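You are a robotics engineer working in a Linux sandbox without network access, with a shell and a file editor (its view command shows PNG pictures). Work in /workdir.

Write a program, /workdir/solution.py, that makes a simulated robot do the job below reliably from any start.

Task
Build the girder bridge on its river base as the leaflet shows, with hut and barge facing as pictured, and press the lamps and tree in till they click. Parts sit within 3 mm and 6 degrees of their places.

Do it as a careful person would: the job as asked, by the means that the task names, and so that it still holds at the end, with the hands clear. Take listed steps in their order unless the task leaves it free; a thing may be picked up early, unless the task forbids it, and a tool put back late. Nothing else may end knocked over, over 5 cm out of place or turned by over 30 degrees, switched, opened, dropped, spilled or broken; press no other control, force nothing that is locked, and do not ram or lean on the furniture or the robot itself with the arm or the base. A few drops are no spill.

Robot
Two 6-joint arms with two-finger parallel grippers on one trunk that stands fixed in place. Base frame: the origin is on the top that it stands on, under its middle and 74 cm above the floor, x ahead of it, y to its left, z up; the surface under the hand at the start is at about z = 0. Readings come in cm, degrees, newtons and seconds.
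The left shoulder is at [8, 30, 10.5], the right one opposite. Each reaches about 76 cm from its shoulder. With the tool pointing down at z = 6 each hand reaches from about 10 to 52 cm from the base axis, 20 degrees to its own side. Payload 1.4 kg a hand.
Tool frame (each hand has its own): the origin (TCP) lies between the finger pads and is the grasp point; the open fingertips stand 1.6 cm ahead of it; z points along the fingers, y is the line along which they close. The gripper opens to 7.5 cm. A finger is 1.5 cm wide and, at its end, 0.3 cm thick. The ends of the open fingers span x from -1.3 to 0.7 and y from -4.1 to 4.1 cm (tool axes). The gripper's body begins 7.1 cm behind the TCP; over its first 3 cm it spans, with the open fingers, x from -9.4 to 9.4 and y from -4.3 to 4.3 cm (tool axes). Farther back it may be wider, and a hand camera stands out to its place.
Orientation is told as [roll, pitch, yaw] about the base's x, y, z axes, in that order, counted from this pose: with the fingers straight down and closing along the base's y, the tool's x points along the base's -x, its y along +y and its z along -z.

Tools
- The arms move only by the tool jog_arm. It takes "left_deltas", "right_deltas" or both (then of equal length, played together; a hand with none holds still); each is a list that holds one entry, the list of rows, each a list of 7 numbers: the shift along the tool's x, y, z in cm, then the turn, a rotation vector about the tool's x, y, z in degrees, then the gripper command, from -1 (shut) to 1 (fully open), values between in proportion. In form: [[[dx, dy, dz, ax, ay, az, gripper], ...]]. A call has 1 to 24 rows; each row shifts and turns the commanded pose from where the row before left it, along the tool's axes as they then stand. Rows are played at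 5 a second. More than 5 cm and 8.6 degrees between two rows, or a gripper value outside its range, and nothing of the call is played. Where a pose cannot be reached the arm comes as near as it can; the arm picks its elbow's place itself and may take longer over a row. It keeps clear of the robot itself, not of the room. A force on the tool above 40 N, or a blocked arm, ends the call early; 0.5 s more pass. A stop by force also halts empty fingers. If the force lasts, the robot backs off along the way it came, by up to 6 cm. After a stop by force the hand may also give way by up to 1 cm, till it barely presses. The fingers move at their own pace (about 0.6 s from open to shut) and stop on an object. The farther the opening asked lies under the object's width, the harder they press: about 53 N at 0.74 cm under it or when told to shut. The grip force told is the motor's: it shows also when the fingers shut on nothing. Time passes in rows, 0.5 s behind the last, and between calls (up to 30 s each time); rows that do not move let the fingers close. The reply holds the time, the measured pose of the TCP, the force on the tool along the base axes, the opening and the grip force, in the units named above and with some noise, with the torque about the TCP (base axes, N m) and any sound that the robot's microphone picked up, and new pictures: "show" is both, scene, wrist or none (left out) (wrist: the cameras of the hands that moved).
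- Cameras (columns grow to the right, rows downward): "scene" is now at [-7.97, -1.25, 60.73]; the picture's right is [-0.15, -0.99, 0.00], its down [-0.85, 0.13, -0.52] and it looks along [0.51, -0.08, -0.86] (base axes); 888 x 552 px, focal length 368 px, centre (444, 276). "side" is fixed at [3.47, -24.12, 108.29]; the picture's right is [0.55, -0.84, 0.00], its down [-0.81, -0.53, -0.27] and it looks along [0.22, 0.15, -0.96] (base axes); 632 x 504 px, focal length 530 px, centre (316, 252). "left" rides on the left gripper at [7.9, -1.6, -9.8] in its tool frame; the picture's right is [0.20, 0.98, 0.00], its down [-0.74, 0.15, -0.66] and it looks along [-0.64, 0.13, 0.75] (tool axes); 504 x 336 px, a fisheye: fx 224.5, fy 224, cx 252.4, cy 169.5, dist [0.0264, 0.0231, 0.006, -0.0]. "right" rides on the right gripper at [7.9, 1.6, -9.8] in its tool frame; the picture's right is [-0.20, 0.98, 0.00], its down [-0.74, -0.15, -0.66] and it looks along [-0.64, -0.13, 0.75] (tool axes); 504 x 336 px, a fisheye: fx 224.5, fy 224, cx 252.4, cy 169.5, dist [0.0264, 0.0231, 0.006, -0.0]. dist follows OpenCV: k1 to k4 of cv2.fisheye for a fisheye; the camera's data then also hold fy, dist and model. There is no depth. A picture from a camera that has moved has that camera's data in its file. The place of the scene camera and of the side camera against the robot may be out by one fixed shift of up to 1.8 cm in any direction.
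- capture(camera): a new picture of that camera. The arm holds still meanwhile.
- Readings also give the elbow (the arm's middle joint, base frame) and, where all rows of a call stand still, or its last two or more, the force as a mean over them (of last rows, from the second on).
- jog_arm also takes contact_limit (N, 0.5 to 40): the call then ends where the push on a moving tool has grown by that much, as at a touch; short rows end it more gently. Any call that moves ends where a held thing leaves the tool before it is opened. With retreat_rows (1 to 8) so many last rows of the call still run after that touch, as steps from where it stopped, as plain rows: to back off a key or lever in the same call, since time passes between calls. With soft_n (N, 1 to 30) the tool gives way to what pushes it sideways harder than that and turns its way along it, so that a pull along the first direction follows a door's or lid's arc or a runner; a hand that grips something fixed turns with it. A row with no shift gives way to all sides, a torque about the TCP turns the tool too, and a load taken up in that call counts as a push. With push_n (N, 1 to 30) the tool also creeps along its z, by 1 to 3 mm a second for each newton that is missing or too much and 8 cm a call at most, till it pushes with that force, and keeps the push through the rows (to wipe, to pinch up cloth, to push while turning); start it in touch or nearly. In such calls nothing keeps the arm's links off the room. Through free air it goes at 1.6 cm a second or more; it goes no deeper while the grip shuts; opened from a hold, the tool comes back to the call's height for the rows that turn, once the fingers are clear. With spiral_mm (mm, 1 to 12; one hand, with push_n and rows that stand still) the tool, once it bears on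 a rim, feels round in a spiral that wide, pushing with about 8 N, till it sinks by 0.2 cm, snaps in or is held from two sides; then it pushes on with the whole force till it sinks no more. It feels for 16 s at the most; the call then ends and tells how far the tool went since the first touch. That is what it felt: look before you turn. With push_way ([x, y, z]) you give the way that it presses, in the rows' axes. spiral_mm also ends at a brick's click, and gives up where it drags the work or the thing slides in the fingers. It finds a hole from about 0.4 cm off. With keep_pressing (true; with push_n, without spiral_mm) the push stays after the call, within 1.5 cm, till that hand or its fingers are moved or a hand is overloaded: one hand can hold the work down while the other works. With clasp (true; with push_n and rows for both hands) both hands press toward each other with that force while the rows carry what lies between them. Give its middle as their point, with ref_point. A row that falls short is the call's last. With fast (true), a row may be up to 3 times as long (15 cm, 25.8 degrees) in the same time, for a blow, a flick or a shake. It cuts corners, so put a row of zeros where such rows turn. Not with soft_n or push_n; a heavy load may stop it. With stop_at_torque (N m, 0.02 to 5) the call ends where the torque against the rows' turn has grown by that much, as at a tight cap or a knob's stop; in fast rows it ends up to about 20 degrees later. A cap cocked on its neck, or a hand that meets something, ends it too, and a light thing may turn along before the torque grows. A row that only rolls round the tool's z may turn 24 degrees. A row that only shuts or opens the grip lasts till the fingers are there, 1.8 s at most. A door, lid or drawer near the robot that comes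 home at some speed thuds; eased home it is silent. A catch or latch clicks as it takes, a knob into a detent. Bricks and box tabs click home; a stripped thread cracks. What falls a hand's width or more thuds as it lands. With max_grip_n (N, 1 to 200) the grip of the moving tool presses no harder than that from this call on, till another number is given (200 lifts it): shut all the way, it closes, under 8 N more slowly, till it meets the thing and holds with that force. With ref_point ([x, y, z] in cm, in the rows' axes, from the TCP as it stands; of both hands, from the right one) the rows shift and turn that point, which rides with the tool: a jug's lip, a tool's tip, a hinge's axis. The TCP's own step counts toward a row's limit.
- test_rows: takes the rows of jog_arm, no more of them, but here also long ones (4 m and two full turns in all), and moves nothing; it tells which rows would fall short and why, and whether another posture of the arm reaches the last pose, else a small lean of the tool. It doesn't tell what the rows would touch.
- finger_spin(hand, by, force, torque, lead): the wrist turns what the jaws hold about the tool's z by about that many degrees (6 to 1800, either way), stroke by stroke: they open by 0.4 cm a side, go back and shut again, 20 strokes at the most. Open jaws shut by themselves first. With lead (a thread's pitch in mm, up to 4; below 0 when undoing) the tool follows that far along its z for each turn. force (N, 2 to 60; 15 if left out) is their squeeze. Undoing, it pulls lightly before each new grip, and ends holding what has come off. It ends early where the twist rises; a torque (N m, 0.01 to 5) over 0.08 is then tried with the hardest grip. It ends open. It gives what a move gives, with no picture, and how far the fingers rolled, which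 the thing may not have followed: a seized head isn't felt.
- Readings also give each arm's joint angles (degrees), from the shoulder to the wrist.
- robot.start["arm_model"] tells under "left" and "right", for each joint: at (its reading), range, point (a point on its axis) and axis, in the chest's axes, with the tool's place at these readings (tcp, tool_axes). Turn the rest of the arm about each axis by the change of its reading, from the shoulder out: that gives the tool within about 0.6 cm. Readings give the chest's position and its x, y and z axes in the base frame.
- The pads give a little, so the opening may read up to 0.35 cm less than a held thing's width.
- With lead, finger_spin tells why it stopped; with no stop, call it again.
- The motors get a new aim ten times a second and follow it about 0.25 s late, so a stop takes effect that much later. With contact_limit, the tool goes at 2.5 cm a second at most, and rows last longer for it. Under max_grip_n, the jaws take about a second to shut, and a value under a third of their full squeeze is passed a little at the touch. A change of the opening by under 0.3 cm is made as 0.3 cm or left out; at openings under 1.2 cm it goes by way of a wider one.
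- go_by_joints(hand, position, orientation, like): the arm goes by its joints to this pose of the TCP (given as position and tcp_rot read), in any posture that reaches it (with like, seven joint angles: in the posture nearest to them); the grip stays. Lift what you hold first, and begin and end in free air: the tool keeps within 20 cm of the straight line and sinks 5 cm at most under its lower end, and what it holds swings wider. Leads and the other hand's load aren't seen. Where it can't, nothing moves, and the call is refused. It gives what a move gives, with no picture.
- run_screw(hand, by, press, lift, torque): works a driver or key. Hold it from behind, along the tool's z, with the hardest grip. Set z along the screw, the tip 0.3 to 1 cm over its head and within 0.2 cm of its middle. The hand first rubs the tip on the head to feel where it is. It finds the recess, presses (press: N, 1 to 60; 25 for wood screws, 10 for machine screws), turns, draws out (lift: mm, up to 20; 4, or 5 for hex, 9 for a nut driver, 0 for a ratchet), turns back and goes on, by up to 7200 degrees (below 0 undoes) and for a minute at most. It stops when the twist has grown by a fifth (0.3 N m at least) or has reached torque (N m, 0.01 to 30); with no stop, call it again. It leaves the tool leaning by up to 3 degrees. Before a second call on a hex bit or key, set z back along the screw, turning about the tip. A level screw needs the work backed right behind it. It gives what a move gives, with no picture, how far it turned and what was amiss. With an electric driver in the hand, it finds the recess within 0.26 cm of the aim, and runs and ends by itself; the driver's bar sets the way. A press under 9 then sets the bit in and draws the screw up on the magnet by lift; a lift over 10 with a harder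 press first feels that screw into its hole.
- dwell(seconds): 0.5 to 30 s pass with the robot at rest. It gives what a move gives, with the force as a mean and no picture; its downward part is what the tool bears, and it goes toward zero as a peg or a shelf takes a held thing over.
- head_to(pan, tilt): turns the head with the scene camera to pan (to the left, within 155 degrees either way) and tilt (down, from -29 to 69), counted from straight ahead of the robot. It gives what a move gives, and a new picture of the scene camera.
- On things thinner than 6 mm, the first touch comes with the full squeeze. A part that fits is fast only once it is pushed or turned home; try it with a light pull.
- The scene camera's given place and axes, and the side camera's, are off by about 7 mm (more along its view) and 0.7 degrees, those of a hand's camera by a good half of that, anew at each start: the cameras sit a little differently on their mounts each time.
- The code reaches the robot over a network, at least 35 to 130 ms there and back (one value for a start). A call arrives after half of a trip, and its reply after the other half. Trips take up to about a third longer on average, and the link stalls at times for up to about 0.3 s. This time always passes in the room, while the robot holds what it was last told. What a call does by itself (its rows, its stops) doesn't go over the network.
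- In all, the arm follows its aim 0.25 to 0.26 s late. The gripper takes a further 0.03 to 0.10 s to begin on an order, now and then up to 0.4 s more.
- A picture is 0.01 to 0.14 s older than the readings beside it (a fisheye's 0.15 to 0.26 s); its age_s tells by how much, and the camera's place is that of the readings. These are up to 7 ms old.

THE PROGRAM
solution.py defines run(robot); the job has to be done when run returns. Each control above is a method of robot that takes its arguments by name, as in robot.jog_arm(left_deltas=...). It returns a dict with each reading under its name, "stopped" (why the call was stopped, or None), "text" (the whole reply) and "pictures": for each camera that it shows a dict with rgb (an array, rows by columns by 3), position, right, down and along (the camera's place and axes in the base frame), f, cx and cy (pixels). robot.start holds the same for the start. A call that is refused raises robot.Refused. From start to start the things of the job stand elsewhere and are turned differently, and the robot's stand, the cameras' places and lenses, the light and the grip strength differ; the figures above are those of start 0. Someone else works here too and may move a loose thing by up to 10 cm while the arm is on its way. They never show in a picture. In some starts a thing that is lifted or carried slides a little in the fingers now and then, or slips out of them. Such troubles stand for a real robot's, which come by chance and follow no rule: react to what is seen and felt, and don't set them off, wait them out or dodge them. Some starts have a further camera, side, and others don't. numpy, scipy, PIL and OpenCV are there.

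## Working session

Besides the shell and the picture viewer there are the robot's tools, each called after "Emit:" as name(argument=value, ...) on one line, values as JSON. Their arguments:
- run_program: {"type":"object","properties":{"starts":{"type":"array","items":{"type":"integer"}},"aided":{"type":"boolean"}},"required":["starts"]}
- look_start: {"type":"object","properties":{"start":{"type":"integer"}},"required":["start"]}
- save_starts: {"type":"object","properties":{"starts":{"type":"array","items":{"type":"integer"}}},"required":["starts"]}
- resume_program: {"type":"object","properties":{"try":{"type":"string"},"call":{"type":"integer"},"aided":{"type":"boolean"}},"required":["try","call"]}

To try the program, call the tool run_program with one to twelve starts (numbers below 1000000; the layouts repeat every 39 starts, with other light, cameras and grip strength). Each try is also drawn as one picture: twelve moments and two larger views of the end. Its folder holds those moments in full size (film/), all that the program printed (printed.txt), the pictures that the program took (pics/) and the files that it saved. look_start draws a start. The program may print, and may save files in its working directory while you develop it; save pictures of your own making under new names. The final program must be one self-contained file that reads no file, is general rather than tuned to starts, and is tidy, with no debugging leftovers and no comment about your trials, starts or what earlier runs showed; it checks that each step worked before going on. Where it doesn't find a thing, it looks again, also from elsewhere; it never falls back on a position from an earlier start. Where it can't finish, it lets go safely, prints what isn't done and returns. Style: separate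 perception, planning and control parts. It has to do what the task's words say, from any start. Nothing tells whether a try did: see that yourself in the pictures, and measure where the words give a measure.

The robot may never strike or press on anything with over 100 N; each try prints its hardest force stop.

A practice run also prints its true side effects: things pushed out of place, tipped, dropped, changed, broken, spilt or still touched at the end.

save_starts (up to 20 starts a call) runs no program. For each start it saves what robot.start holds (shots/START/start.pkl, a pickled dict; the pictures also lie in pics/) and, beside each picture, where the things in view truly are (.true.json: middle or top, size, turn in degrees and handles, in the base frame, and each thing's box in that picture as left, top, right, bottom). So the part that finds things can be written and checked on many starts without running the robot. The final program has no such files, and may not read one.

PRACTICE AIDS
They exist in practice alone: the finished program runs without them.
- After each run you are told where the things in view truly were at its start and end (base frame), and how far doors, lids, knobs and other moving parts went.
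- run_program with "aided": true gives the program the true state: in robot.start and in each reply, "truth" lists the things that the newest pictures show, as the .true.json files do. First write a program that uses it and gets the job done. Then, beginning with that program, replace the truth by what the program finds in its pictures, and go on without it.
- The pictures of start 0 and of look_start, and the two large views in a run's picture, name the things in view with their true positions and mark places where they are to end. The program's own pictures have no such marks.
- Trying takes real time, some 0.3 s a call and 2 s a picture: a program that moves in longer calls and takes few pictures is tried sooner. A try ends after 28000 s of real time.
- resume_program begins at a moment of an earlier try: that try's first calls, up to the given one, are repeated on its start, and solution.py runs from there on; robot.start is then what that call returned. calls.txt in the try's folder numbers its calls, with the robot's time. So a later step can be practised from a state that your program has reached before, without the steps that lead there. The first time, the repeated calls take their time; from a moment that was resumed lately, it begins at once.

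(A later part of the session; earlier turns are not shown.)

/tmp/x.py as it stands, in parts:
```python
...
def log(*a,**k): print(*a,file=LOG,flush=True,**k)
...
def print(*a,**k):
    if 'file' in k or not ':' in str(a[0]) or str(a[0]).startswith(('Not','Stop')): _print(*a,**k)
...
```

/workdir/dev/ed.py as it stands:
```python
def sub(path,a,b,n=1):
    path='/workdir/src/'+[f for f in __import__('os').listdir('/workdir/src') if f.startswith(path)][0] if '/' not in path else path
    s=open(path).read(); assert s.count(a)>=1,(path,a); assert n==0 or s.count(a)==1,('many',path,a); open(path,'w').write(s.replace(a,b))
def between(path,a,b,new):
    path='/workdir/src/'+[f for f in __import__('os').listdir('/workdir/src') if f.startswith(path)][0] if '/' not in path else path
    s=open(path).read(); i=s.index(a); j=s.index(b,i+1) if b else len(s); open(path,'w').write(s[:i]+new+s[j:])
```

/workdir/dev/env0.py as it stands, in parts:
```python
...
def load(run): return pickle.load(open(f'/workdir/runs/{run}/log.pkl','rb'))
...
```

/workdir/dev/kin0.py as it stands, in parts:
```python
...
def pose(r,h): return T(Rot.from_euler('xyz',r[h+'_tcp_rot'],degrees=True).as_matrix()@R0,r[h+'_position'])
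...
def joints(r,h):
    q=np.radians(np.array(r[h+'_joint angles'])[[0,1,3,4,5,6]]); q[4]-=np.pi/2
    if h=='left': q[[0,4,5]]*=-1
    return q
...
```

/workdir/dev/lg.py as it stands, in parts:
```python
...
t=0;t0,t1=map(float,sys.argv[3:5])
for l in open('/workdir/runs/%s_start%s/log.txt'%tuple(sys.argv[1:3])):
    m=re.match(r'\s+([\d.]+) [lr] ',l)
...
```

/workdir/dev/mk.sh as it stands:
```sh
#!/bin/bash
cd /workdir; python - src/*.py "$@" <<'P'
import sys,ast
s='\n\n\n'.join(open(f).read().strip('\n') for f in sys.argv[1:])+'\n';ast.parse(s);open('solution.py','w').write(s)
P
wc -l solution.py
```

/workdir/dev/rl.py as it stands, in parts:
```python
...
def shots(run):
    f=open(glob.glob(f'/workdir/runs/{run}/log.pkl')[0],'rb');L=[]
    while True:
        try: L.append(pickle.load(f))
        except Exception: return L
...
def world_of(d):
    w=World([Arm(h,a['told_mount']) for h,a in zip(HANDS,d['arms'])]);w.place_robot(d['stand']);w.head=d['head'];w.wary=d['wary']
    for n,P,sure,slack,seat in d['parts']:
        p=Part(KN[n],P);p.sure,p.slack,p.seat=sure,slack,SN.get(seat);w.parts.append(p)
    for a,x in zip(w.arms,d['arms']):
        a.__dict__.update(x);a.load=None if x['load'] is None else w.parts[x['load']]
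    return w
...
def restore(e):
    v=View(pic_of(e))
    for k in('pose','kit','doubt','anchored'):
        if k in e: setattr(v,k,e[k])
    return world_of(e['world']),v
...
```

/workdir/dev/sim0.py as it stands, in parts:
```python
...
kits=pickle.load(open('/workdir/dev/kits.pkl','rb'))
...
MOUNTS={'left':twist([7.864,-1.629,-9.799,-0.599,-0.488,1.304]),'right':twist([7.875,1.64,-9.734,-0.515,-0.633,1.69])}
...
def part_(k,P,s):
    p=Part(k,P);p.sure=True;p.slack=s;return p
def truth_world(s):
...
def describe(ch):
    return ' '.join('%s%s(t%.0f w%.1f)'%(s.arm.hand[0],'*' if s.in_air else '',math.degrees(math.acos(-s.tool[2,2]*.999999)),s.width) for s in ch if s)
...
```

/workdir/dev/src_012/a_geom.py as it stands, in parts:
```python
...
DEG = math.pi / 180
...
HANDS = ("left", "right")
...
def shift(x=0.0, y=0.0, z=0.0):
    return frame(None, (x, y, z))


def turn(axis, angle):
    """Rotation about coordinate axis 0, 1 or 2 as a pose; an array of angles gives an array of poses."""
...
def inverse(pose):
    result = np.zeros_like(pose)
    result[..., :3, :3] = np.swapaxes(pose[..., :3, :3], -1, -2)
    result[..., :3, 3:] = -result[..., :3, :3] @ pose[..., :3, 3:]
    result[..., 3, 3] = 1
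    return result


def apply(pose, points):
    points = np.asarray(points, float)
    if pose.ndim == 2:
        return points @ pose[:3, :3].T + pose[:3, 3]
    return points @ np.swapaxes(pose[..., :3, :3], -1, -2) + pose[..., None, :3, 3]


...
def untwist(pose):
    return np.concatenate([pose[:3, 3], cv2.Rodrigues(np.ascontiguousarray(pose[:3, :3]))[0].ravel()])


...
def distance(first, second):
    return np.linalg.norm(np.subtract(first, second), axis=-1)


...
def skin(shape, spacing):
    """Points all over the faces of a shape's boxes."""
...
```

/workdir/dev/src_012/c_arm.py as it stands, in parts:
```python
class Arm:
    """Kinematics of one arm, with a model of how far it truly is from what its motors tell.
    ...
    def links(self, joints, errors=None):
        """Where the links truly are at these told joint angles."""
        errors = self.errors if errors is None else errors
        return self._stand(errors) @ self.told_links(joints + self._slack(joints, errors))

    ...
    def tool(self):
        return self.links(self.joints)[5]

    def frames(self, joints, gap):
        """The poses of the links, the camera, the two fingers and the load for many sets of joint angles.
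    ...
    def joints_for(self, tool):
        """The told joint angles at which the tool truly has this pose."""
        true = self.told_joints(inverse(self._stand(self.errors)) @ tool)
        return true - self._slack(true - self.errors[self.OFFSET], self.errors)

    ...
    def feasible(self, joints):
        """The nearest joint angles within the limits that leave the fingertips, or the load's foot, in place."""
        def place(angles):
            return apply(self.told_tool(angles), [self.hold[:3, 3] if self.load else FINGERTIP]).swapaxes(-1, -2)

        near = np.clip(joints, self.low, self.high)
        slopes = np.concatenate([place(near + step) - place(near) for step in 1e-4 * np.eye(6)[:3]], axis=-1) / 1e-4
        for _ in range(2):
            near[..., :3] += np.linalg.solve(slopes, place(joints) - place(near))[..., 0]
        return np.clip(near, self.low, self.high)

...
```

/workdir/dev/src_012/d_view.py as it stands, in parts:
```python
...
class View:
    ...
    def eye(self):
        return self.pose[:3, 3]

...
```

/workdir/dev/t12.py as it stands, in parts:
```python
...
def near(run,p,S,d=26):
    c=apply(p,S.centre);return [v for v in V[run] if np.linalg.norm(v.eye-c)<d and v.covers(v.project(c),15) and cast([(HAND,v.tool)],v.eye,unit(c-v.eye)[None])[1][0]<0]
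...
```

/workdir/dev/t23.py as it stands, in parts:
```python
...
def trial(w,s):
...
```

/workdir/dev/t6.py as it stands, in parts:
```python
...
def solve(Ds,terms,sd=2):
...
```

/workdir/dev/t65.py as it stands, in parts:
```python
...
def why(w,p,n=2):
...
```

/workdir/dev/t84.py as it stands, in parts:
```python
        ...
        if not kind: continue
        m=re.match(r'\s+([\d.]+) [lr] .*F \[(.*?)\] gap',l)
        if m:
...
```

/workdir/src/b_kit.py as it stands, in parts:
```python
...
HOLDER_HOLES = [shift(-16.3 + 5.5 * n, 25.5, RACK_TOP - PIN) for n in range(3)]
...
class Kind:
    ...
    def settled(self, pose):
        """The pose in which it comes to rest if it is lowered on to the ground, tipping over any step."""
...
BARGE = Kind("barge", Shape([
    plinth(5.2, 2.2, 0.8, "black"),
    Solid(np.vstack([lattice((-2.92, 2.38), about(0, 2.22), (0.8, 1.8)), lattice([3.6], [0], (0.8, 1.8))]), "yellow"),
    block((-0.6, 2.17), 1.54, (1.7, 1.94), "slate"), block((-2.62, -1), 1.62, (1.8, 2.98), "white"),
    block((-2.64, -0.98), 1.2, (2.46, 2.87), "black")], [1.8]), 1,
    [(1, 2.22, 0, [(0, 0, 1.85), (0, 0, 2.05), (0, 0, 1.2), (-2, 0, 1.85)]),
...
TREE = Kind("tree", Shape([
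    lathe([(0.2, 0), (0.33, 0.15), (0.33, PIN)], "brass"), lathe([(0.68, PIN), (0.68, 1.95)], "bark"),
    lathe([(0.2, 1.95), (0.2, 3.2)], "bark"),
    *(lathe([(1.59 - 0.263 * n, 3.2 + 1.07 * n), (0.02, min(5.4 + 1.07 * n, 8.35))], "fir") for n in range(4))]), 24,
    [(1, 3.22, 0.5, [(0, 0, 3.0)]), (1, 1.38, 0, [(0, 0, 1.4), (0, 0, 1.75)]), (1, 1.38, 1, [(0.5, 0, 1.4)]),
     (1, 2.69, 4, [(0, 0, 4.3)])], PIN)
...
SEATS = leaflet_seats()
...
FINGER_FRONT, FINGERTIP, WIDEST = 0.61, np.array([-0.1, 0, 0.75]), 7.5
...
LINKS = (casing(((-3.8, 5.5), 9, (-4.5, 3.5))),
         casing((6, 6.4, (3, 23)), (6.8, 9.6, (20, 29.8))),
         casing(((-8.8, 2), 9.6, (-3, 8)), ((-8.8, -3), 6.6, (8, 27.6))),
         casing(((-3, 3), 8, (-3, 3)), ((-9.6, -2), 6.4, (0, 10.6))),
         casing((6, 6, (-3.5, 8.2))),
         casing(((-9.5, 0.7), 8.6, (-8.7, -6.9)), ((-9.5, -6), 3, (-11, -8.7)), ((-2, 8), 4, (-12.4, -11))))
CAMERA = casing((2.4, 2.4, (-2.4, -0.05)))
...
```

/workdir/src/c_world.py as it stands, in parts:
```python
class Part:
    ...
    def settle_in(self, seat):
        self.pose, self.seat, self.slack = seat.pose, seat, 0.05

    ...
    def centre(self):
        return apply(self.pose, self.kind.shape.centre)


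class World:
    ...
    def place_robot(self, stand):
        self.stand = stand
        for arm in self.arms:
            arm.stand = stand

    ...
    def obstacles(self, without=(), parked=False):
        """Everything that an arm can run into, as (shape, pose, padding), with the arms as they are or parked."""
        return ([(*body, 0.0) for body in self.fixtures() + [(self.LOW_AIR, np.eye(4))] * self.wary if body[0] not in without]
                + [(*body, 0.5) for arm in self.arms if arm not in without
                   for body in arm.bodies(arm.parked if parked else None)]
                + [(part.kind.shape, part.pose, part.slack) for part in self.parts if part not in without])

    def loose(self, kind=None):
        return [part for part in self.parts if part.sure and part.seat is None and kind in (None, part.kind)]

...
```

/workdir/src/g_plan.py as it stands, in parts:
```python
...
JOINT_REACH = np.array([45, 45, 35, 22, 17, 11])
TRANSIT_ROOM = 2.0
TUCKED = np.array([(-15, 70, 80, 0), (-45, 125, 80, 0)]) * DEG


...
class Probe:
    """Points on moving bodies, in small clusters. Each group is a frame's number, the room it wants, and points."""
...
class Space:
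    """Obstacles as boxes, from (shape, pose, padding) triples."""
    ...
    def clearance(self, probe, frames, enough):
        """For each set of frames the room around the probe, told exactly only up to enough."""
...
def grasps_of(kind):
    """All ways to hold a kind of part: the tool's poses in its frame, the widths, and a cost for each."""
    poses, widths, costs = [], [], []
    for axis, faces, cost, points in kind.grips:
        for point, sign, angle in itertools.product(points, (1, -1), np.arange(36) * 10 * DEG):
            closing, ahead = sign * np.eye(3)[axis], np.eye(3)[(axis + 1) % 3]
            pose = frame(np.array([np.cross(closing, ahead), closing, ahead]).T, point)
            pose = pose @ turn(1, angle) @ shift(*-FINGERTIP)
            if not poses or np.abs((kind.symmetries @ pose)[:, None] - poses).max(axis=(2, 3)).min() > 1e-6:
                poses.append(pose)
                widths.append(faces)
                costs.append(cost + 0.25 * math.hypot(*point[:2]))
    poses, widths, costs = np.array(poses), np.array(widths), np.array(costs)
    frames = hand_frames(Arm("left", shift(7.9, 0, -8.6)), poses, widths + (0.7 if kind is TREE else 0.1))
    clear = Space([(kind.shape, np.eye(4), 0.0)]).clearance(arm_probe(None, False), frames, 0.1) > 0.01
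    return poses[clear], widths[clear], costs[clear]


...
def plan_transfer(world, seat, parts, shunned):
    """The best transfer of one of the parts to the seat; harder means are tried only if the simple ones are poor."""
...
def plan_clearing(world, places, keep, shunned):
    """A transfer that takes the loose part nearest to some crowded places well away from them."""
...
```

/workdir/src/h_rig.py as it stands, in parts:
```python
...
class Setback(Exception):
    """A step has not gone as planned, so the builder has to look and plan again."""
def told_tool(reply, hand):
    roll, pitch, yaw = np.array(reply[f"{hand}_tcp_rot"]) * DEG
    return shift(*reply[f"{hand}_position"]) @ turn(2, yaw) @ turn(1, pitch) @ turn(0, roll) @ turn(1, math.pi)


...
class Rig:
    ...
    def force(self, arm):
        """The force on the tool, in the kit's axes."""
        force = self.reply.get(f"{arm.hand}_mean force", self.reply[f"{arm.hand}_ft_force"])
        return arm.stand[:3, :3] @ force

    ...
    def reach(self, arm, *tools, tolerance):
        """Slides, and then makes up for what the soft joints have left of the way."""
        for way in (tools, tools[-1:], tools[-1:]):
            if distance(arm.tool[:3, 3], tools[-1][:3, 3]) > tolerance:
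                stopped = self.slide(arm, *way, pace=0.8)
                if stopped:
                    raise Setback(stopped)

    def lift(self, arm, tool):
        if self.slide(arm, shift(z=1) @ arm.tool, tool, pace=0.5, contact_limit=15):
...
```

View /workdir/v/a.png

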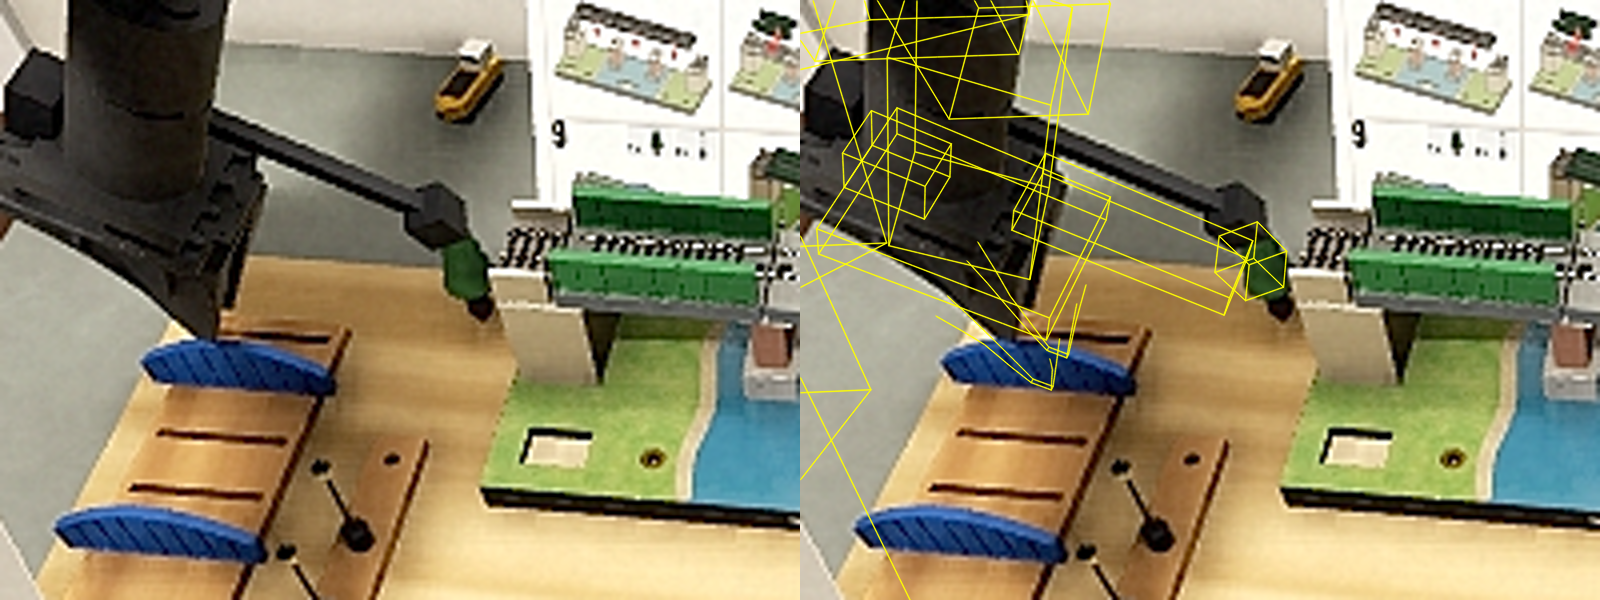

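```bash
cd /workdir/dev && cat > t85.py <<'EOF'
from rl import *
L=shots('015_start157')
w,v=restore(L[150]);a=w.arms[0]
cam=Probe([(6,0,skin(CAMERA,.5))]);body=Probe([(5,0,skin(LINKS[5],1))]);sp=Space([(S,P,0.) for S,P,_ in w.obstacles([a])])
d=np.array([-1.1,34.9,4.6])-a.tool[:3,3]
F=a.frames(a.joints_for(np.array([shift(*d*s)@a.tool for s in np.linspace(0,1,6)])),a.gap)
print(sp.clearance(cam,F,4),sp.clearance(body,F,4),F[:,6,:3,3].round(1).tolist())
# camera clearance vs force over all wrist pictures
import re
R=[]
for dd in sorted(glob.glob('/workdir/runs/01[45]_start*')):
    L=shots(dd.split('/')[-1]);Fs={}
    for l in open(dd+'/log.txt'):
        m=re.match(r'\s+([\d.]+) [lr] .*F \[(.*?)\] gap',l)
        if m: f=np.array(m[2].split(),float)
        if 'picture' in l: Fs[int(l.split()[1])]=f
    for i,e in enumerate(L):
        if not e['hand']: continue
        w=world_of(e['world']);w.wary=False;a=w.arms[HANDS.index(e['hand'])];F=a.frames(a.joints[None],a.gap);sp=Space([(S,P,0.) for S,P,_ in w.obstacles([a,a.load])])
        c,b=sp.clearance(cam,F,2)[0],sp.clearance(body,F,2)[0]
        if min(c,b)<1.5: R.append((dd.split('/')[-1][1:].replace('start',''),i,c,b,np.linalg.norm(Fs[i])))
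print('cam',' '.join('%s#%d %.1f/%.0fN'%(r[0],r[1],r[2],r[4]) for r in sorted(R,key=lambda r:r[2]) if r[2]<1.5))
print('body',' '.join('%s#%d %.1f/%.0fN'%(r[0],r[1],r[3],r[4]) for r in sorted(R,key=lambda r:r[3])[:30] if r[3]<1))
EOF
time python t85.py
```

```text
[3.502 2.87  2.248 1.649 1.383 1.615] [4.    4.    3.98  3.62  3.459 3.423] [[0.2, 22.2, 14.6], [0.2, 22.6, 13.8], [0.3, 22.9, 12.9], [0.4, 23.3, 12.1], [0.4, 23.6, 11.3], [0.5, 23.9, 10.4]]
cam 15_164#191 0.2/2N 15_157#151 0.4/28N 15_175#188 0.5/0N 15_179#214 0.6/7N 15_175#263 0.6/3N 15_172#227 0.6/8N 15_175#190 0.6/5N 14_145#313 0.6/7N 15_175#25 0.6/1N 15_175#210 0.7/1N 14_139#175 0.7/2N 14_145#385 0.7/2N 15_175#221 0.7/6N 15_175#189 0.7/3N 15_190#198 0.8/3N 15_190#164 0.8/5N 15_171#230 0.9/1N 15_182#181 0.9/6N 14_145#210 0.9/1N 14_139#97 0.9/2N 15_160#251 0.9/1N 15_189#178 0.9/1N 14_142#86 1.0/2N 14_142#84 1.0/1N 15_190#163 1.0/2N 14_145#236 1.0/2N 15_171#322 1.0/1N 14_142#87 1.0/3N 14_142#89 1.0/1N 15_168#127 1.1/2N 15_172#83 1.1/1N 15_182#206 1.1/6N 15_191#292 1.1/13N 15_179#231 1.1/4N 14_145#369 1.1/3N 14_145#370 1.1/0N 15_189#181 1.1/1N 15_175#255 1.1/6N 15_179#134 1.2/1N 15_168#136 1.2/6N 15_164#219 1.2/9N 15_179#174 1.2/1N 14_145#91 1.2/2N 14_142#88 1.2/1N 14_142#85 1.2/2N 15_189#208 1.2/5N 15_182#39 1.3/1N 15_157#27 1.3/1N 14_142#34 1.3/4N 15_189#183 1.3/0N 15_168#126 1.3/1N 15_168#135 1.3/5N 15_172#28 1.3/1N 15_190#157 1.3/2N 15_157#18 1.3/2N 14_139#96 1.4/3N 15_190#174 1.4/5N 15_168#133 1.4/7N 15_179#202 1.4/6N 15_189#182 1.4/1N 15_160#240 1.5/1N 15_191#85 1.5/1N 15_172#84 1.5/7N 15_175#262 1.5/1N 15_190#156 1.5/4N
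body 15_164#194 0.1/1N 15_157#187 0.1/7N 15_164#195 0.2/8N 15_189#181 0.2/1N 15_157#189 0.2/1N 14_145#321 0.2/1N 15_179#191 0.2/1N 15_160#305 0.2/5N 15_189#182 0.2/1N 15_175#230 0.3/1N 15_157#188 0.3/6N 15_171#225 0.3/2N 15_175#231 0.3/8N 15_160#304 0.3/5N 15_171#226 0.3/8N 15_189#183 0.3/0N 15_157#190 0.3/3N 15_172#191 0.3/2N 15_172#190 0.3/1N 15_172#192 0.3/5N 14_145#343 0.3/3N 15_157#186 0.4/4N 15_179#193 0.4/1N 15_182#177 0.4/5N 15_179#192 0.4/1N 15_189#184 0.4/2N 15_179#194 0.4/5N 15_171#224 0.4/5N 15_182#176 0.4/1N 14_147#218 0.5/2N
real	0m12.485s
user	0m10.416s
sys	0m1.424s
```

```bash
cd /workdir/dev && cat > t86.py <<'EOF'
import re,glob,numpy as np
R=[]
for d in sorted(glob.glob('/workdir/runs/01[245]_start*/log.txt')):
    hist=[];plan=''
    for l in open(d):
        if l.startswith('PLAN'): plan=l.split('[')[0].split()[-1]
        m=re.match(r'\s+([\d.]+) ([lr]) (\d+) (\w*) ?miss.*F \[(.*?)\] gap ([\d.]+)',l)
        if not m: continue
        F=np.array(m[5].split(),float);g=float(m[6])
        if m[4]=='fast': hist=[]
        elif m[3]=='0':
            if hist and g<hist[-1][1]-.5: R.append((max(np.linalg.norm(f) for f,_ in hist),d.split('/')[-2],m[1],plan,[f.astype(int).tolist() for f,_ in hist]))
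            hist=[]
        else: hist.append((F,g))
R.sort(reverse=True);print(len(R),np.percentile([r[0] for r in R],[50,90,99]))
for r in R[:8]: print(r[1:])
EOF
python t86.py; grep -n "def reach" -B12 ../src/h_rig.py | head -0; sed -n '/^class Arm/,/def told_joints/p' ../src/c_arm.py | head -40
```

```text
729 [1.73205081 5.19615242 8.10673982]
('012_start46', '650.4', 'deck', [[-3, -4, 9]])
('015_start160', '1241.2', 'barge', [[5, 3, 5], [-2, 2, 3], [2, 4, 8], [-3, 4, 8], [-1, 5, 8]])
('015_start171', '1168.4', 'barge', [[-9, -2, -1], [-6, -1, -1]])
('015_start191', '628.3', 'deck', [[0, -1, 1], [-5, -3, 7]])
('012_start57', '1100.3', 'tree', [[-7, 3, -1], [-8, 3, -1], [-7, 3, -1]])
('014_start142', '710.4', 'deck', [[2, -7, 4], [0, -5, 2], [1, -3, 1]])
('014_start142', '1422.7', 'barge', [[-8, -2, 0], [-7, -2, 0]])
('014_start147', '481.9', 'abutment', [[-7, 4, -1], [4, -3, 0], [-3, 2, -1], [6, -4, 0]])
class Arm:
    """Kinematics of one arm, with a model of how far it truly is from what its motors tell.

    The error model is a shift and turn of the arm's foot, an offset and a sag for each joint, and a shift and
    turn of the camera on its mount. It is learned from pictures of the base and of the arm's own fingers.
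    """

    UPPER, FORE, KINK, WRIST = 26.4, math.hypot(24.5, 6), math.atan2(6, 24.5), 7.4
    TOOL = np.array([4.4, 0, 16.63])
    MASSES = ((1, (0, 0, 13.2), 1.2), (2, (-3, 0, 12.2), 1.0), (3, (0, 0, 2.2), 0.45), (4, (0, 0, 0), 0.4),
              (5, (-4, 0, -10), 0.8))
    FOOT, OFFSET, SAG, MOUNT = slice(0, 6), slice(6, 12), slice(12, 18), slice(18, 24)
    USUAL = np.concatenate([[0, 0, 0, 0, -DEG, 0], np.array([0, 0.6, -0.6, 0, 0, 0]) * DEG,
                            np.array([0, 0.035, 0.09, 0.25, 0.95, 1.0]) * DEG, np.zeros(6)])
    SPREAD = np.concatenate([[1.2, 1.2, 0.3], np.array([0.3, 0.4, 0.5]) * DEG,
                             np.array([0.8, 0.5, 0.5, 2, 2.5, 2]) * DEG,
                             np.array([0.01, 0.02, 0.06, 0.1, 0.3, 1.0]) * DEG, [0.4] * 3, [0.5 * DEG] * 3])

    def __init__(self, hand, told_mount):
        self.hand, self.side, self.told_mount = hand, 1 if hand == "left" else -1, told_mount
        self.stand, self.parked = np.eye(4), np.array([85 * self.side, 12, 70, 70, 0, 0]) * DEG
        self.joints, self.gap, self.load = np.zeros(6), WIDEST, None
        self.hold = self.firm_hold = np.eye(4)  # the load's pose in the tool: as last seen, and as it was gripped
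        self.foot = shift(5.98, 30 * self.side + 0.01, 10.5)
        self.low = np.array([-171.5 if hand == "left" else -146.5, -86.5, 31.5, -86.5, -86.5, -116.5]) * DEG
        self.high = np.array([146.5 if hand == "left" else 171.5, 116.5, 173.5, 86.5, 86.5, 116.5]) * DEG
        self.errors = self.USUAL.copy()
        self.sightings, self.finger_sightings = [], []
        self.covariance = np.diag(self.SPREAD ** 2)

    def told_links(self, joints):
        """The frames of the six links, the last one being the tool's, for one or many sets of joint angles."""
        q = np.moveaxis(np.asarray(joints, float), -1, 0)
        steps = (turn(2, q[0]), shift(x=2) @ turn(1, q[1]), shift(z=self.UPPER) @ turn(1, q[2]),
                 shift(-6, 0, 24.5) @ turn(1, q[3]), shift(z=self.WRIST) @ turn(0, q[4]),
                 turn(2, q[5]) @ shift(*self.TOOL))
        return np.stack(list(itertools.accumulate(steps, np.matmul, initial=self.foot))[1:], axis=-3)

    def told_tool(self, joints):
        return self.told_links(joints)[..., 5, :, :]
```

```bash
cd /workdir/dev && python - <<'EOF'
from ed import *
sub('h_','''                if stopped:
                    raise Setback(stopped)

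    def lift''','''                if stopped or np.linalg.norm(self.force(arm)) > 14:
                    raise Setback(stopped or "the hand has met something")

    def lift''')
sub('c_arm','''        slopes = np.concatenate([place(near + step) - place(near) for step in 1e-4 * np.eye(6)[:3]], axis=-1) / 1e-4
        for _ in range(2):
            near[..., :3] += np.linalg.solve(slopes, place(joints) - place(near))[..., 0]
''','''        shares = (near == joints) * np.array([1, 1, 1, 0.1, 0.05, 0])
        for _ in range(3):
            slopes = np.concatenate([place(near + shares * step) - place(near) for step in 1e-4 * np.eye(6)], axis=-1)
            near += 1e-4 * shares * (np.linalg.pinv(slopes, 0.004) @ (place(joints) - place(near)))[..., 0]
''')
EOF
python - <<'EOF'
from rl import *
a=Arm('left',MOUNTS['left'])
for q in ([18.8,70,27,44,-33,-37],[18.8,73,21,47,-33,-37],[10,40,50,92,10,0],[10,40,50,60,92,0],[10,40,50,60,20,125],[10,40,50,60,20,10],[10,70,25,5,0,0]):
    q=np.radians([q]);f=a.feasible(q);print(np.degrees(f).round(1),(apply(a.told_tool(f),[FINGERTIP])-apply(a.told_tool(q),[FINGERTIP])).round(2),np.degrees(a.feasible(q[0])).round(1))
E=pickle.load(open('extra.pkl','rb'));print(type(E),len(E),list(E)[:50],E[list(E)[0]])
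EOF
cat t23.py par.sh
```

```text
[[ 18.8  67.9  31.5  40.9 -32.9 -37. ]] [[[0. 0. 0.]]] [ 18.8  67.9  31.5  40.9 -32.9 -37. ]
[[ 18.9  68.   31.5  40.2 -32.7 -37. ]] [[[-0. -0.  0.]]] [ 18.9  68.   31.5  40.2 -32.7 -37. ]
[[10.  35.6 56.7 86.5 10.   0. ]] [[[0. 0. 0.]]] [10.  35.6 56.7 86.5 10.   0. ]
[[10.  37.5 50.9 60.  86.5  0. ]] [[[-0. -0.  0.]]] [10.  37.5 50.9 60.  86.5  0. ]
[[  9.7  40.6  48.6  60.   20.  116.5]] [[[-0. -0.  0.]]] [  9.7  40.6  48.6  60.   20.  116.5]
[[10. 40. 50. 60. 20. 10.]] [[[0. 0. 0.]]] [10. 40. 50. 60. 20. 10.]
[[10.  67.5 31.5 -0.5 -0.   0. ]] [[[-0. -0.  0.]]] [10.  67.5 31.5 -0.5 -0.   0. ]
<class 'dict'> 32 [0, 18, 21, 5, 6, 10, 15, 17, 23, 13, 2, 14, 3, 7, 9, 11, 22, 24, 25, 27, 28, 30, 1, 4, 8, 12, 16, 19, 26, 33, 34, 35] {'tree': array([[-0.994,  0.11 , -0.003,  8.114],
       [-0.11 , -0.994,  0.002, 46.963],
       [-0.003,  0.002,  1.   ,  0.137],
       [ 0.   ,  0.   ,  0.   ,  1.   ]]), 'barge': array([[ -0.07 ,  -0.998,   0.004, -23.764],
       [  0.998,  -0.07 ,  -0.006,  29.896],
       [  0.006,   0.003,   1.   ,   0.103],
       [  0.   ,   0.   ,   0.   ,   1.   ]])}
from sim0 import *
import os;V=os.environ.get('V')
def trial(w,s):
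    out=[];t0=time.process_time()
    for seat in SEATS:
      for attempt in range(4):
        t=time.time();L=w.loose(seat.kind)
        if not L: p=part_(seat.kind,seat.pose,.05);p.seat=seat;w.parts.append(p);break
        T=plan_transfer(w,seat,L,());n=[]
        if T is None:
            C=plan_clearing(w,[p.centre for p in L]+[seat.pose[:3,3]],L,())
            if C and attempt<3: out.append('clear '+C.part.kind.name);C.part.pose=C.chain[-1].rest;continue
            out.append('FAIL %s %s'%(seat.name,L[0].centre));L[0].pose,L[0].seat=seat.pose,seat;break
        for a,b in zip(T.chain[::2],T.chain[1::2]):
            if a.in_air or b.in_air: continue
            arm=a.arm;T.part.pose=a.rest
            for o in w.arms:
                if o is not arm: o.joints=np.radians([75*o.side,-10,80,70,0,0])
            p=plan_path(w,arm,arm.joints_for(shift(*a.away)@a.tool),a.gap);n.append(p is not None and len(p))
            arm.load=T.part;arm.gap=a.width;arm.hold=inverse(a.grasp);arm.joints=arm.joints_for(headroom(w,arm,shift(z=seat.kind.lift)@a.tool))
            p=plan_path(w,arm,arm.joints_for(headroom(w,arm,shift(z=seat.kind.lift)@b.tool)),a.width);n.append(p is not None and len(p))
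            arm.load=None;arm.joints=arm.joints_for(shift(*b.away)@b.tool)
        if V and T.cost>5: print('   ',seat.name,'%.1f'%T.cost,describe(T.chain),'%.1fs'%(time.time()-t))
        if T.cost>8 or not all(n): out.append('%s:%.0f/%d%s%s'%(''.join(x[0] for x in seat.name.split()),T.cost,len(T.chain)//2,'*'*any(x.in_air for x in T.chain),'' if all(n) else ' NOPATH%s'%n))
        T.part.pose,T.part.seat,T.part.slack=seat.pose,seat,.05
        break
    print(s,-w.stand[:2,3].round(),'cpu %.0f'%(time.process_time()-t0),*out,flush=True)
if __name__=='__main__':
  for s in map(int,sys.argv[1:]): trial(truth_world(s),s)
#!/bin/bash
# par.sh script args... : runs each arg separately, two at a time
s=$1; shift; printf '%s\n' "$@" | xargs -P2 -n1 python $s
```

```bash
cd /workdir/dev && cat > t87.py <<'EOF'
from t23 import *
E=pickle.load(open('extra.pkl','rb'))
for a in sys.argv[1:]:
    n=int(a);s=n%39;w=truth_world(s);g=np.random.default_rng(n)
    for k,P in E.get(s,{}).items():
        k={'tree':TREE,'barge':BARGE}[k];w.parts.append(part_(k,k.settled(P) if k is BARGE or not any(distance(P[:2,3],h[:2,3])<1 for h in HOLDER_HOLES) else P,.2))
    if n>39: w.place_robot(w.stand@shift(*g.uniform(-1.5,1.5,2))@turn(2,g.uniform(-1,1)*DEG))
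    if n>39:
        for arm in w.arms: arm.errors[Arm.OFFSET]+=g.normal(0,1,6)*Arm.SPREAD[Arm.OFFSET]
    trial(w,n)
EOF
export OMP_NUM_THREADS=1; time timeout 570 ./par.sh t87.py $(seq 391 410)
```

```text
392 [43. 35.] cpu 12 frsg:9/1 b:18/2
391 [43.  4.] cpu 12 rrsg:10/1 b:15/2
393 [37. 31.] cpu 14 b:9/1
394 [41. -9.] cpu 16 rp:18/2 rrsg:10/1 frsg:11/1 t:9/1
395 [43. 25.] cpu 16 rp:12/2 clear hut FAIL barge [26.676 34.228  1.532]
396 [42.  1.] cpu 16 rrsg:10/1 h:21/3
397 [42.  4.] cpu 16 la:12/1 rp:9/2 rrsg:9/1
398 [41. 15.] cpu 13 rd:16/2
400 [43.  5.] cpu 11 la:13/2 ra:14/2 rrsg:9/1
399 [ 41. -11.] cpu 13 rp:14/2 rrsg:9/1 frsg:9/1
401 [41.  5.] cpu 15 la:9/2 b:9/1 h:12/2
402 [43.  4.] cpu 15 la:9/2 rrsg:8/1
403 [43. 14.] cpu 11 b:15/2
404 [ 43. -15.] cpu 18 rp:12/2 rrsg:9/1 frsg:9/1 b:9/1
405 [41.  6.] cpu 16 la:9/2 ra:10/1 b:11/2 h:16/3
406 [43. 26.] cpu 17 rp:14/2 b:18/2 h:11/2
407 [38. 31.] cpu 15 t:14/2
408 [ 42. -14.] cpu 16 rp:13/2 rrsg:10/1 frsg:11/2* t:15/1
409 [38. 40.] cpu 11 b:21/2 h:13/2
410 [42. -6.] cpu 12 rrsg:9/1 frsg:11/2*
real	2m36.558s
user	4m52.692s
sys	0m4.731s
```

```bash
cd /workdir/dev && export OMP_NUM_THREADS=1; time timeout 570 ./par.sh t87.py $(seq 411 429)
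```

```text
412 [41. 25.] cpu 16 rf:8/2 rp:10/2 b:10/1
411 [ 43. -11.] cpu 18 ra:14/3 rrsg:10/1 frsg:9/1 b:10/2 t:15/1
414 [42. -0.] cpu 12 rd:11/2 rrsg:11/1
413 [43. 25.] cpu 17 ra:8/2 b:11/2 h:16/2
416 [43. 25.] cpu 14 rf:11/1 h:14/2
415 [41. -6.] cpu 19 rrsg:12/2* frsg:9/1 b:15/2
418 [43. 24.] cpu 12
417 [41. 25.] cpu 15 ra:9/2
419 [41. 24.] cpu 11
420 [41. 24.] cpu 15 ra:12/2 lp:8/2 b:10/1
421 [43. -9.] cpu 17 rd:10/1 rrsg:12/2* frsg:12/1
422 [42. -1.] cpu 13 rrsg:10/1
423 [42. 25.] cpu 14 la:8/2 b:9/1
424 [41. -4.] cpu 27 rrsg:13/2* h:21/3*
425 [ 43. -14.] cpu 22 rp:10/2 rd:14/1 rrsg:13/2* frsg:10/1 b:16/2
426 [ 42. -14.] cpu 17 rrsg:10/1 frsg:11/2*
427 [42. -6.] cpu 17 rp:15/2 rrsg:11/1 frsg:10/1
428 [42. -5.] cpu 13 rrsg:11/1 frsg:10/1
429 [42. -4.] cpu 16 rp:10/1 rrsg:11/2* frsg:9/1 b:10/2
real	2m45.828s
user	5m13.037s
sys	0m5.132s
```

```bash
cd /workdir/dev && cat t65.py; sed -n '/^class Kind/,/def nearest_twin/p' ../src/b_kit.py | head -30; grep -n "Kind(" -A3 ../src/b_kit.py | cut -c1-170; python - <<'EOF'
from rl import *
D=[]
for f in sorted(glob.glob('/workdir/runs/01[0-9]_start*/end.pkl')):
    s=int(f.split('start')[1].split('/')[0]);W=pickle.load(open(f,'rb'));w=world_of(W)
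    D.append(np.append((w.arms[0].links(np.zeros(6))[0])[:2,3]-(inverse(kits[s%39]['K'])@w.arms[0].foot)[:2,3],untwist(w.stand)[5]/DEG))
D=np.array(D);print(D.mean(0),D.std(0),D.min(0),D.max(0))
EOF
```

```text
"""why a drop case fails + top view"""
from t66 import *
np.set_printoptions(precision=1)
def name_of(w,o):
    return [n for n in 'LEAFLET TABLE ROOM BOARD BASE RACKS'.split() if globals()[n] is o[0]]+[k.name for k in KINDS if k.shape is o[0]]
def why(w,p,n=2):
  g=Stop(p.kind,p.pose,skew=True);G,W,C=grasps_of(p.kind)
  for a in w.arms:
    sp=Space(w.obstacles([a,p],parked=True));I=lattice(range(len(g.rests)),range(len(G))).astype(int);T=g.tools(I[:,0],G[I[:,1]])
    J=a.joints_for(T);lee=a.leeway(J)/DEG;ok=np.flatnonzero((lee>-8)&(T[:,2,2]<-.3))
    if not len(ok): continue
    F=a.frames(J[ok],W[I[ok,1]]+g.spares[I[ok,0]]);room=np.concatenate([arm_room(sp,F[i:i+200]) for i in range(0,len(F),200)])
    for k in np.argsort(-np.minimum(lee[ok]-1.5,room*6))[:n]:
        i=ok[k];ob=min(w.obstacles([a,p],parked=True),key=lambda o:Space([o]).clearance(arm_probe(),F[[k]],2)[0])
        print(' ',a.hand[0],'n%d lee %.1f room %.2f t%.0f'%(((lee[ok]>1.5)&(room>.03)).sum(),lee[i],room[k],np.degrees(np.arccos(-T[i,2,2]))),apply(G[I[i,1]],FINGERTIP),*name_of(w,ob))
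def top(w,p,s=9,R=13):
    im=np.full((2*R*s,2*R*s,3),255,np.uint8);c=p.centre[:2]
    for S,P in w.bodies(w.arms):
        E=apply(P,S.edges)[...,:2]-c;E=(R-E[...,::-1])*s
        cv2.polylines(im,list(E.round().astype(np.int32)),False,(0,0,255) if P is p.pose else (90,90,90),1,cv2.LINE_AA)
    return im
if __name__=='__main__':
  ims=[]
  for n in sys.argv[1].split(","):
    w,s,p=case(n[:4],int(n[4:]));im=top(w,p);cv2.putText(im,str(n),(4,16),0,.6,(255,0,0),2);ims.append(im)
    if len(sys.argv)>2: print(n,p.kind.name,p.centre,p.pose[2,:3]);why(w,p,int(sys.argv[2]))
  while len(ims)%5: ims.append(ims[0]*0+255)
  cv2.imwrite('/workdir/v/a.png',np.vstack([np.hstack(ims[i:i+5]) for i in range(0,len(ims),5)]))
class Kind:
    """A sort of part, in a frame with the origin under the middle of its foot.

    turns is the number of turns about z that leave it the same. Each grip is the axis along which the fingers
    close, the width between them, a cost, and the points where the middle of the fingertips may be. other_looks
    are the same shape in other paints.
    """

    def __init__(self, name, shape, turns, grips, depth=SOCKET, lift=2.0, other_looks=()):
        self.lift, self.looks = lift, (shape, *other_looks)
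        self.name, self.shape, self.grips, self.depth, self.round = name, shape, grips, depth, turns > 2
        self.symmetries = turn(2, np.arange(turns) * 2 * math.pi / turns)
        middles = [(solid.points.min(axis=0) + solid.points.max(axis=0)) / 2 for solid in shape.solids]
        self.mass_centre = np.average(middles, axis=0, weights=[solid.volume for solid in shape.solids])
        self.rests, self.steady_rests = [], []
        self._find_rests()

    def _find_rests(self):
        """Lists the poses in which it can lie on level ground, with its mass centre over the origin."""
        planes = ConvexHull(self.shape.points).equations
        heights = -(planes[:, :3] @ self.mass_centre + planes[:, 3])
        for down, height in sorted(zip(planes[:, :3], heights), key=lambda pair: pair[1]):
            cosines = planes[:, :3] @ down
            others = np.abs(cosines) < 0.9999
            margin = np.min((heights - height * cosines)[others] / np.sqrt(1 - cosines[others] ** 2)) / height
            twins = self.symmetries[:, :3, :3] @ down
            if (margin > 0.22 or down[2] < -0.999) and all((twins @ r[2, :3]).min() > -0.98 for r in self.rests):
                self.rests.append(self.levelled(shift(z=height) @ upright(-down) @ shift(*-self.mass_centre)))
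                self.steady_rests += self.rests[-1:] * int(margin > 0.22)

162:FOOTING = Kind("footing", footing("granite", "black"), 2,
163-               [(0, 3.0, 0, [(0, 0, 2.1), (0, 0, 1.4), (0, 1.9, 2.1)]), (1, 5.6, 0.1, [(0, 0, 2.1), (0, 0, 1.3)])],
164-               other_looks=[footing("gneiss", "gneiss")])
165:ABUTMENT = Kind("abutment", Shape([
166-    plinth(4.4, 5.6, 6.44, "stone"), block(4.4, 5.6, (6.44, 6.8), "concrete"), peg(1.5, 6.8),
167-    block((-2.2, 0.7), 5.6, (6.8, 7.83), "stone", "ballast"), *track((-2.2, 0.7), np.linspace(-1.84, 0.34, 4), 7.83),
168-    *(block((-2.2, 0.7), about(y, 0.5), (7.83, 8.7), "stone", "concrete") for y in (-2.55, 2.55))], [6.8]), 1,
--
171:PIER = Kind("pier", Shape([
172-    plinth(1.8, 4.2, 4.45, "brick"), block(2.8, 5, (4.45, 5), "concrete"), peg(0.7, 5), peg(-0.7, 5)], [4.45, 5]), 2,
173-    [(0, 2.8, 0.6, [(0, y, 4.62) for y in (0, 1.2, 2, 2.4)]), (1, 5.0, 1, [(0, 0, 4.65), (0.4, 0, 4.65)]),
174-     (0, 1.8, 0, [(0, 1.2, 2.4), (0, 0, 1)]), (1, 4.2, 0, [(0.3, 0, 2.3), (0, 0, 1)])])
175:DECK = Kind("deck", Shape([
176-    block(10.9, 5.8, (0, 1), "steel", None,
177-          [block(about(x, 0.76), 0.7, (-0.003, 1.003), "steel") for x in (-4.8, 4.8)]
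178-          + [block(7.1, about(y, 0.5), (-0.003, 1.003), "steel") for y in (-SLOT_Y, SLOT_Y)]),
--
182:STRAIGHT = Kind("straight girder", girder([3, 3], "green"), 2,
183-                [(1, 0.7, 0, [(x, 0, 2.2) for x in (0, 2, 4.2)]), (2, 3.0, 1, lattice((-2.7, 2.7), (0.6, 0.75), [1.5])),
184-                 (2, 2.2, 1, lattice((-4.6, 4.6), (0.6, 0.75), [1.9]))])
185:BOWED = Kind("bowed girder", girder(4.2 - 1.8 * np.linspace(-1, 1, 11) ** 2, "blue"), 2,
186-             [(1, 0.7, 0, [(0, 0, 2.9), (0, 0, 2.2), (2, 0, 2.2), (4.2, 0, 2)]),
187-              (2, 4.2, 1, lattice([0], (0.6, 0.75), [2.1])), (2, 4.0, 1.5, lattice((-2.1, 2.1), (0.6, 0.75), [2]))])
188:HUT = Kind("hut", Shape([
189-    plinth(3.4, 2.4, 0.8, "concrete"), block(3.4, 2.4, (0.8, 3.2), "planks"),
190-    Solid(np.vstack([lattice(about(0, 3.7), about(0, 2.7), [3.2]), lattice(about(0, 3.7), [0], [4.2])]), "slate"),
191-    block((-1.2, -0.3), (-1.22, -1.1), (0.8, 2.9), "sleeper"), block((0.3, 1.3), (-1.22, -1.1), (1.87, 2.8), "slate")],
--
195:BARGE = Kind("barge", Shape([
196-    plinth(5.2, 2.2, 0.8, "black"),
197-    Solid(np.vstack([lattice((-2.92, 2.38), about(0, 2.22), (0.8, 1.8)), lattice([3.6], [0], (0.8, 1.8))]), "yellow"),
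198-    block((-0.6, 2.17), 1.54, (1.7, 1.94), "slate"), block((-2.62, -1), 1.62, (1.8, 2.98), "white"),
--
203:LAMP = Kind("lamp", Shape([
204-    lathe([(0.2, 0), (0.33, 0.15), (0.33, PIN)], "brass"), lathe([(0.68, PIN), (0.68, 1.95)], "black"),
205-    lathe([(0.12, 1.95), (0.12, 6.15)], "black"), lathe([(0.18, 6.15), (0.4, 6.93)], "glass"),
206-    lathe([(0.46, 6.93), (0.03, 7.4)], "black")], [PIN, 1.95, 6.15]), 24,
--
209:TREE = Kind("tree", Shape([
210-    lathe([(0.2, 0), (0.33, 0.15), (0.33, PIN)], "brass"), lathe([(0.68, PIN), (0.68, 1.95)], "bark"),
211-    lathe([(0.2, 1.95), (0.2, 3.2)], "bark"),
212-    *(lathe([(1.59 - 0.263 * n, 3.2 + 1.07 * n), (0.02, min(5.4 + 1.07 * n, 8.35))], "fir") for n in range(4))]), 24,
[ 0.084 -0.022 -0.111] [0.83  0.295 0.41 ] [-2.347 -0.945 -0.836] [1.615 0.524 0.984]
```

```bash
cd /workdir/dev && sed -n '192,194p;199,202p' ../src/b_kit.py; cat > t88.py <<'EOF'
from t65 import *
E=pickle.load(open('extra.pkl','rb'))
for s in (5,):
  for dx in (0,-1,-2,-3):
    w=truth_world(s)
    for k,P in E.get(s,{}).items():
        k={'tree':TREE,'barge':BARGE}[k];w.parts.append(part_(k,k.settled(P),.2))
    w.place_robot(w.stand@shift(dx))
    for seat in SEATS:
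        if seat.kind is BARGE: break
        L=w.loose(seat.kind)
        if L: L[0].settle_in(seat)
    p=w.loose(BARGE)[0];T=plan_transfer(w,seat,[p],());print(s,dx,p.centre,p.pose[:2,0],T and (T.cost,describe(T.chain)));why(w,p)
EOF
python t88.py
```

```text
    [3.2]), 1,
    [(0, 3.7, 0, [(0, 0, 3.1), (0, 0.4, 3.3), (0, -0.4, 3.3)]), (1, 2.7, 1, [(0, 0, 2.7)]),
     (0, 3.4, 0, [(0, 0, 1), (0, 0.5, 2.1), (0, -0.5, 2.1)]), (1, 2.44, 0, [(0, 0, 1), (0.9, 0, 2.1), (-0.9, 0, 2.1)])])
    block((-2.64, -0.98), 1.2, (2.46, 2.87), "black")], [1.8]), 1,
    [(1, 2.22, 0, [(0, 0, 1.85), (0, 0, 2.05), (0, 0, 1.2), (-2, 0, 1.85)]),
     (0, 1.66, 0.5, [(-1.81, 0, 2.9), (-1.81, 0, 3.1)]), (1, 1.62, 1, [(-1.81, 0, 2.9), (-1.81, 0, 3.2)]),
     (2, 3.0, 1, [(-1.8, 0.3, 1.5), (-1.8, -0.3, 1.5)])])
5 0 [26.7 34.2  1.5] [1. 0.] (24.520950317382812, 'l(t51 w1.6) l(t50 w1.6) l(t0 w2.2) l(t0 w2.2)')
  l n1 lee 9.9 room 1.13 t51 [-1.8  0.   3.2] tree
  l n1 lee 5.8 room 0.01 t51 [0. 0. 2.] TABLE
5 -1 [26.7 34.2  1.5] [1. 0.] None
  l n0 lee 5.6 room -0.13 t51 [-2.   0.   1.9] BOARD
  l n0 lee 0.3 room 1.13 t51 [-1.8  0.   3.2] tree
5 -2 [26.7 34.2  1.5] [1. 0.] None
  l n0 lee 21.8 room -0.44 t61 [-1.8  0.   3.2] TABLE
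  l n0 lee -1.8 room -0.50 t51 [-2.   0.   1.9] tree
5 -3 [26.7 34.2  1.5] [1. 0.] None
  l n0 lee 15.6 room -0.44 t61 [-1.8  0.   3.2] TABLE
  l n0 lee 18.0 room -0.79 t61 [-1.8  0.   3.2] TABLE
```

```bash
cd /workdir/dev && python - <<'EOF'
from ed import *
sub('g_','''        for point, sign, angle in itertools.product(points, (1, -1), np.arange(36) * 10 * DEG):''','''        for point, sign, angle in itertools.product(points, (1, -1), GRASP_ANGLES):''')
sub('g_','''TRANSIT_ROOM = 2.0
''','''TRANSIT_ROOM = 2.0
GRASP_ANGLES = np.r_[0:360:10, 35:360:90, 55:360:90] * DEG  # a hand near the ground can lean by 55 degrees at most
''')
EOF
python t88.py | grep -v "^  "; cat > t89.py <<'EOF'
"""reach margin: plan each loose part with the stand moved back/forward"""
from t23 import *
E=pickle.load(open('extra.pkl','rb'))
for a in sys.argv[1:]:
  s=int(a)
  for dx in (-2.3,2):
    w=truth_world(s)
    for k,P in E.get(s,{}).items():
        k={'tree':TREE,'barge':BARGE}[k];w.parts.append(part_(k,k.settled(P) if k is BARGE or not any(distance(P[:2,3],h[:2,3])<1 for h in HOLDER_HOLES) else P,.2))
    w.place_robot(w.stand@shift(dx));out=[]
    for seat in SEATS:
      for attempt in range(4):
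        L=w.loose(seat.kind)
        if not L: p=part_(seat.kind,seat.pose,.05);p.seat=seat;w.parts.append(p);break
        T=plan_transfer(w,seat,L,())
        if T is None:
            C=plan_clearing(w,[p.centre for p in L]+[seat.pose[:3,3]],L,())
            if C and attempt<3: out.append('clear '+C.part.kind.name);C.part.pose=C.chain[-1].rest;continue
            out.append('FAIL %s %s'%(seat.name,L[0].centre.round()));L[0].settle_in(seat);break
        if T.cost>22: out.append('%s %.0f'%(seat.name,T.cost))
        T.part.settle_in(seat);break
    if out: print(s,dx,*out,flush=True)
EOF
export OMP_NUM_THREADS=1; time ./par.sh t89.py $(seq 1 38)
```

```text
5 0 [26.7 34.2  1.5] [1. 0.] (24.520950317382812, 'l(t51 w1.6) l(t50 w1.6) l(t0 w2.2) l(t0 w2.2)')
5 -1 [26.7 34.2  1.5] [1. 0.] (27.995682954788208, 'l(t56 w1.6) l(t55 w1.6) l(t0 w2.2) l(t0 w2.2)')
5 -2 [26.7 34.2  1.5] [1. 0.] (28.090470552444458, 'l(t56 w1.6) l(t55 w1.6) l(t0 w2.2) l(t0 w2.2)')
5 -3 [26.7 34.2  1.5] [1. 0.] None
5 -2.3 barge 28
6 2 FAIL hut [-25.  27.   1.]
7 2 FAIL right deck [-23.  24.   1.]
14 2 clear deck FAIL right pier [-28. -20.   3.]
18 -2.3 tree 24
18 2 right deck 24
23 2 FAIL tree [-26.   8.   4.]
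25 -2.3 barge 26
30 -2.3 FAIL tree [18. 26.  4.]
35 -2.3 right deck 24
Still running in the background as job /tmp/bash_jobs.1000/16b8e88835a9 (pid 14075).
```

```bash
cd /workdir/dev && sleep 20; cat /tmp/bash_jobs.1000/16b8e88835a9/stdout | tail -n +11; timeout 500 python mock.py 5 2>&1 | tail -5; ./mk.sh dev/xlog.py
```

```text
23 2 FAIL tree [-26.   8.   4.]
25 -2.3 barge 26
30 -2.3 FAIL tree [18. 26.  4.]
35 -2.3 right deck 24
The bridge is built.
946.0000000000001 156.479306186 [('left lamp', 0.5), ('right lamp', 0.5), ('tree', 0.6)]
2729 solution.py
```

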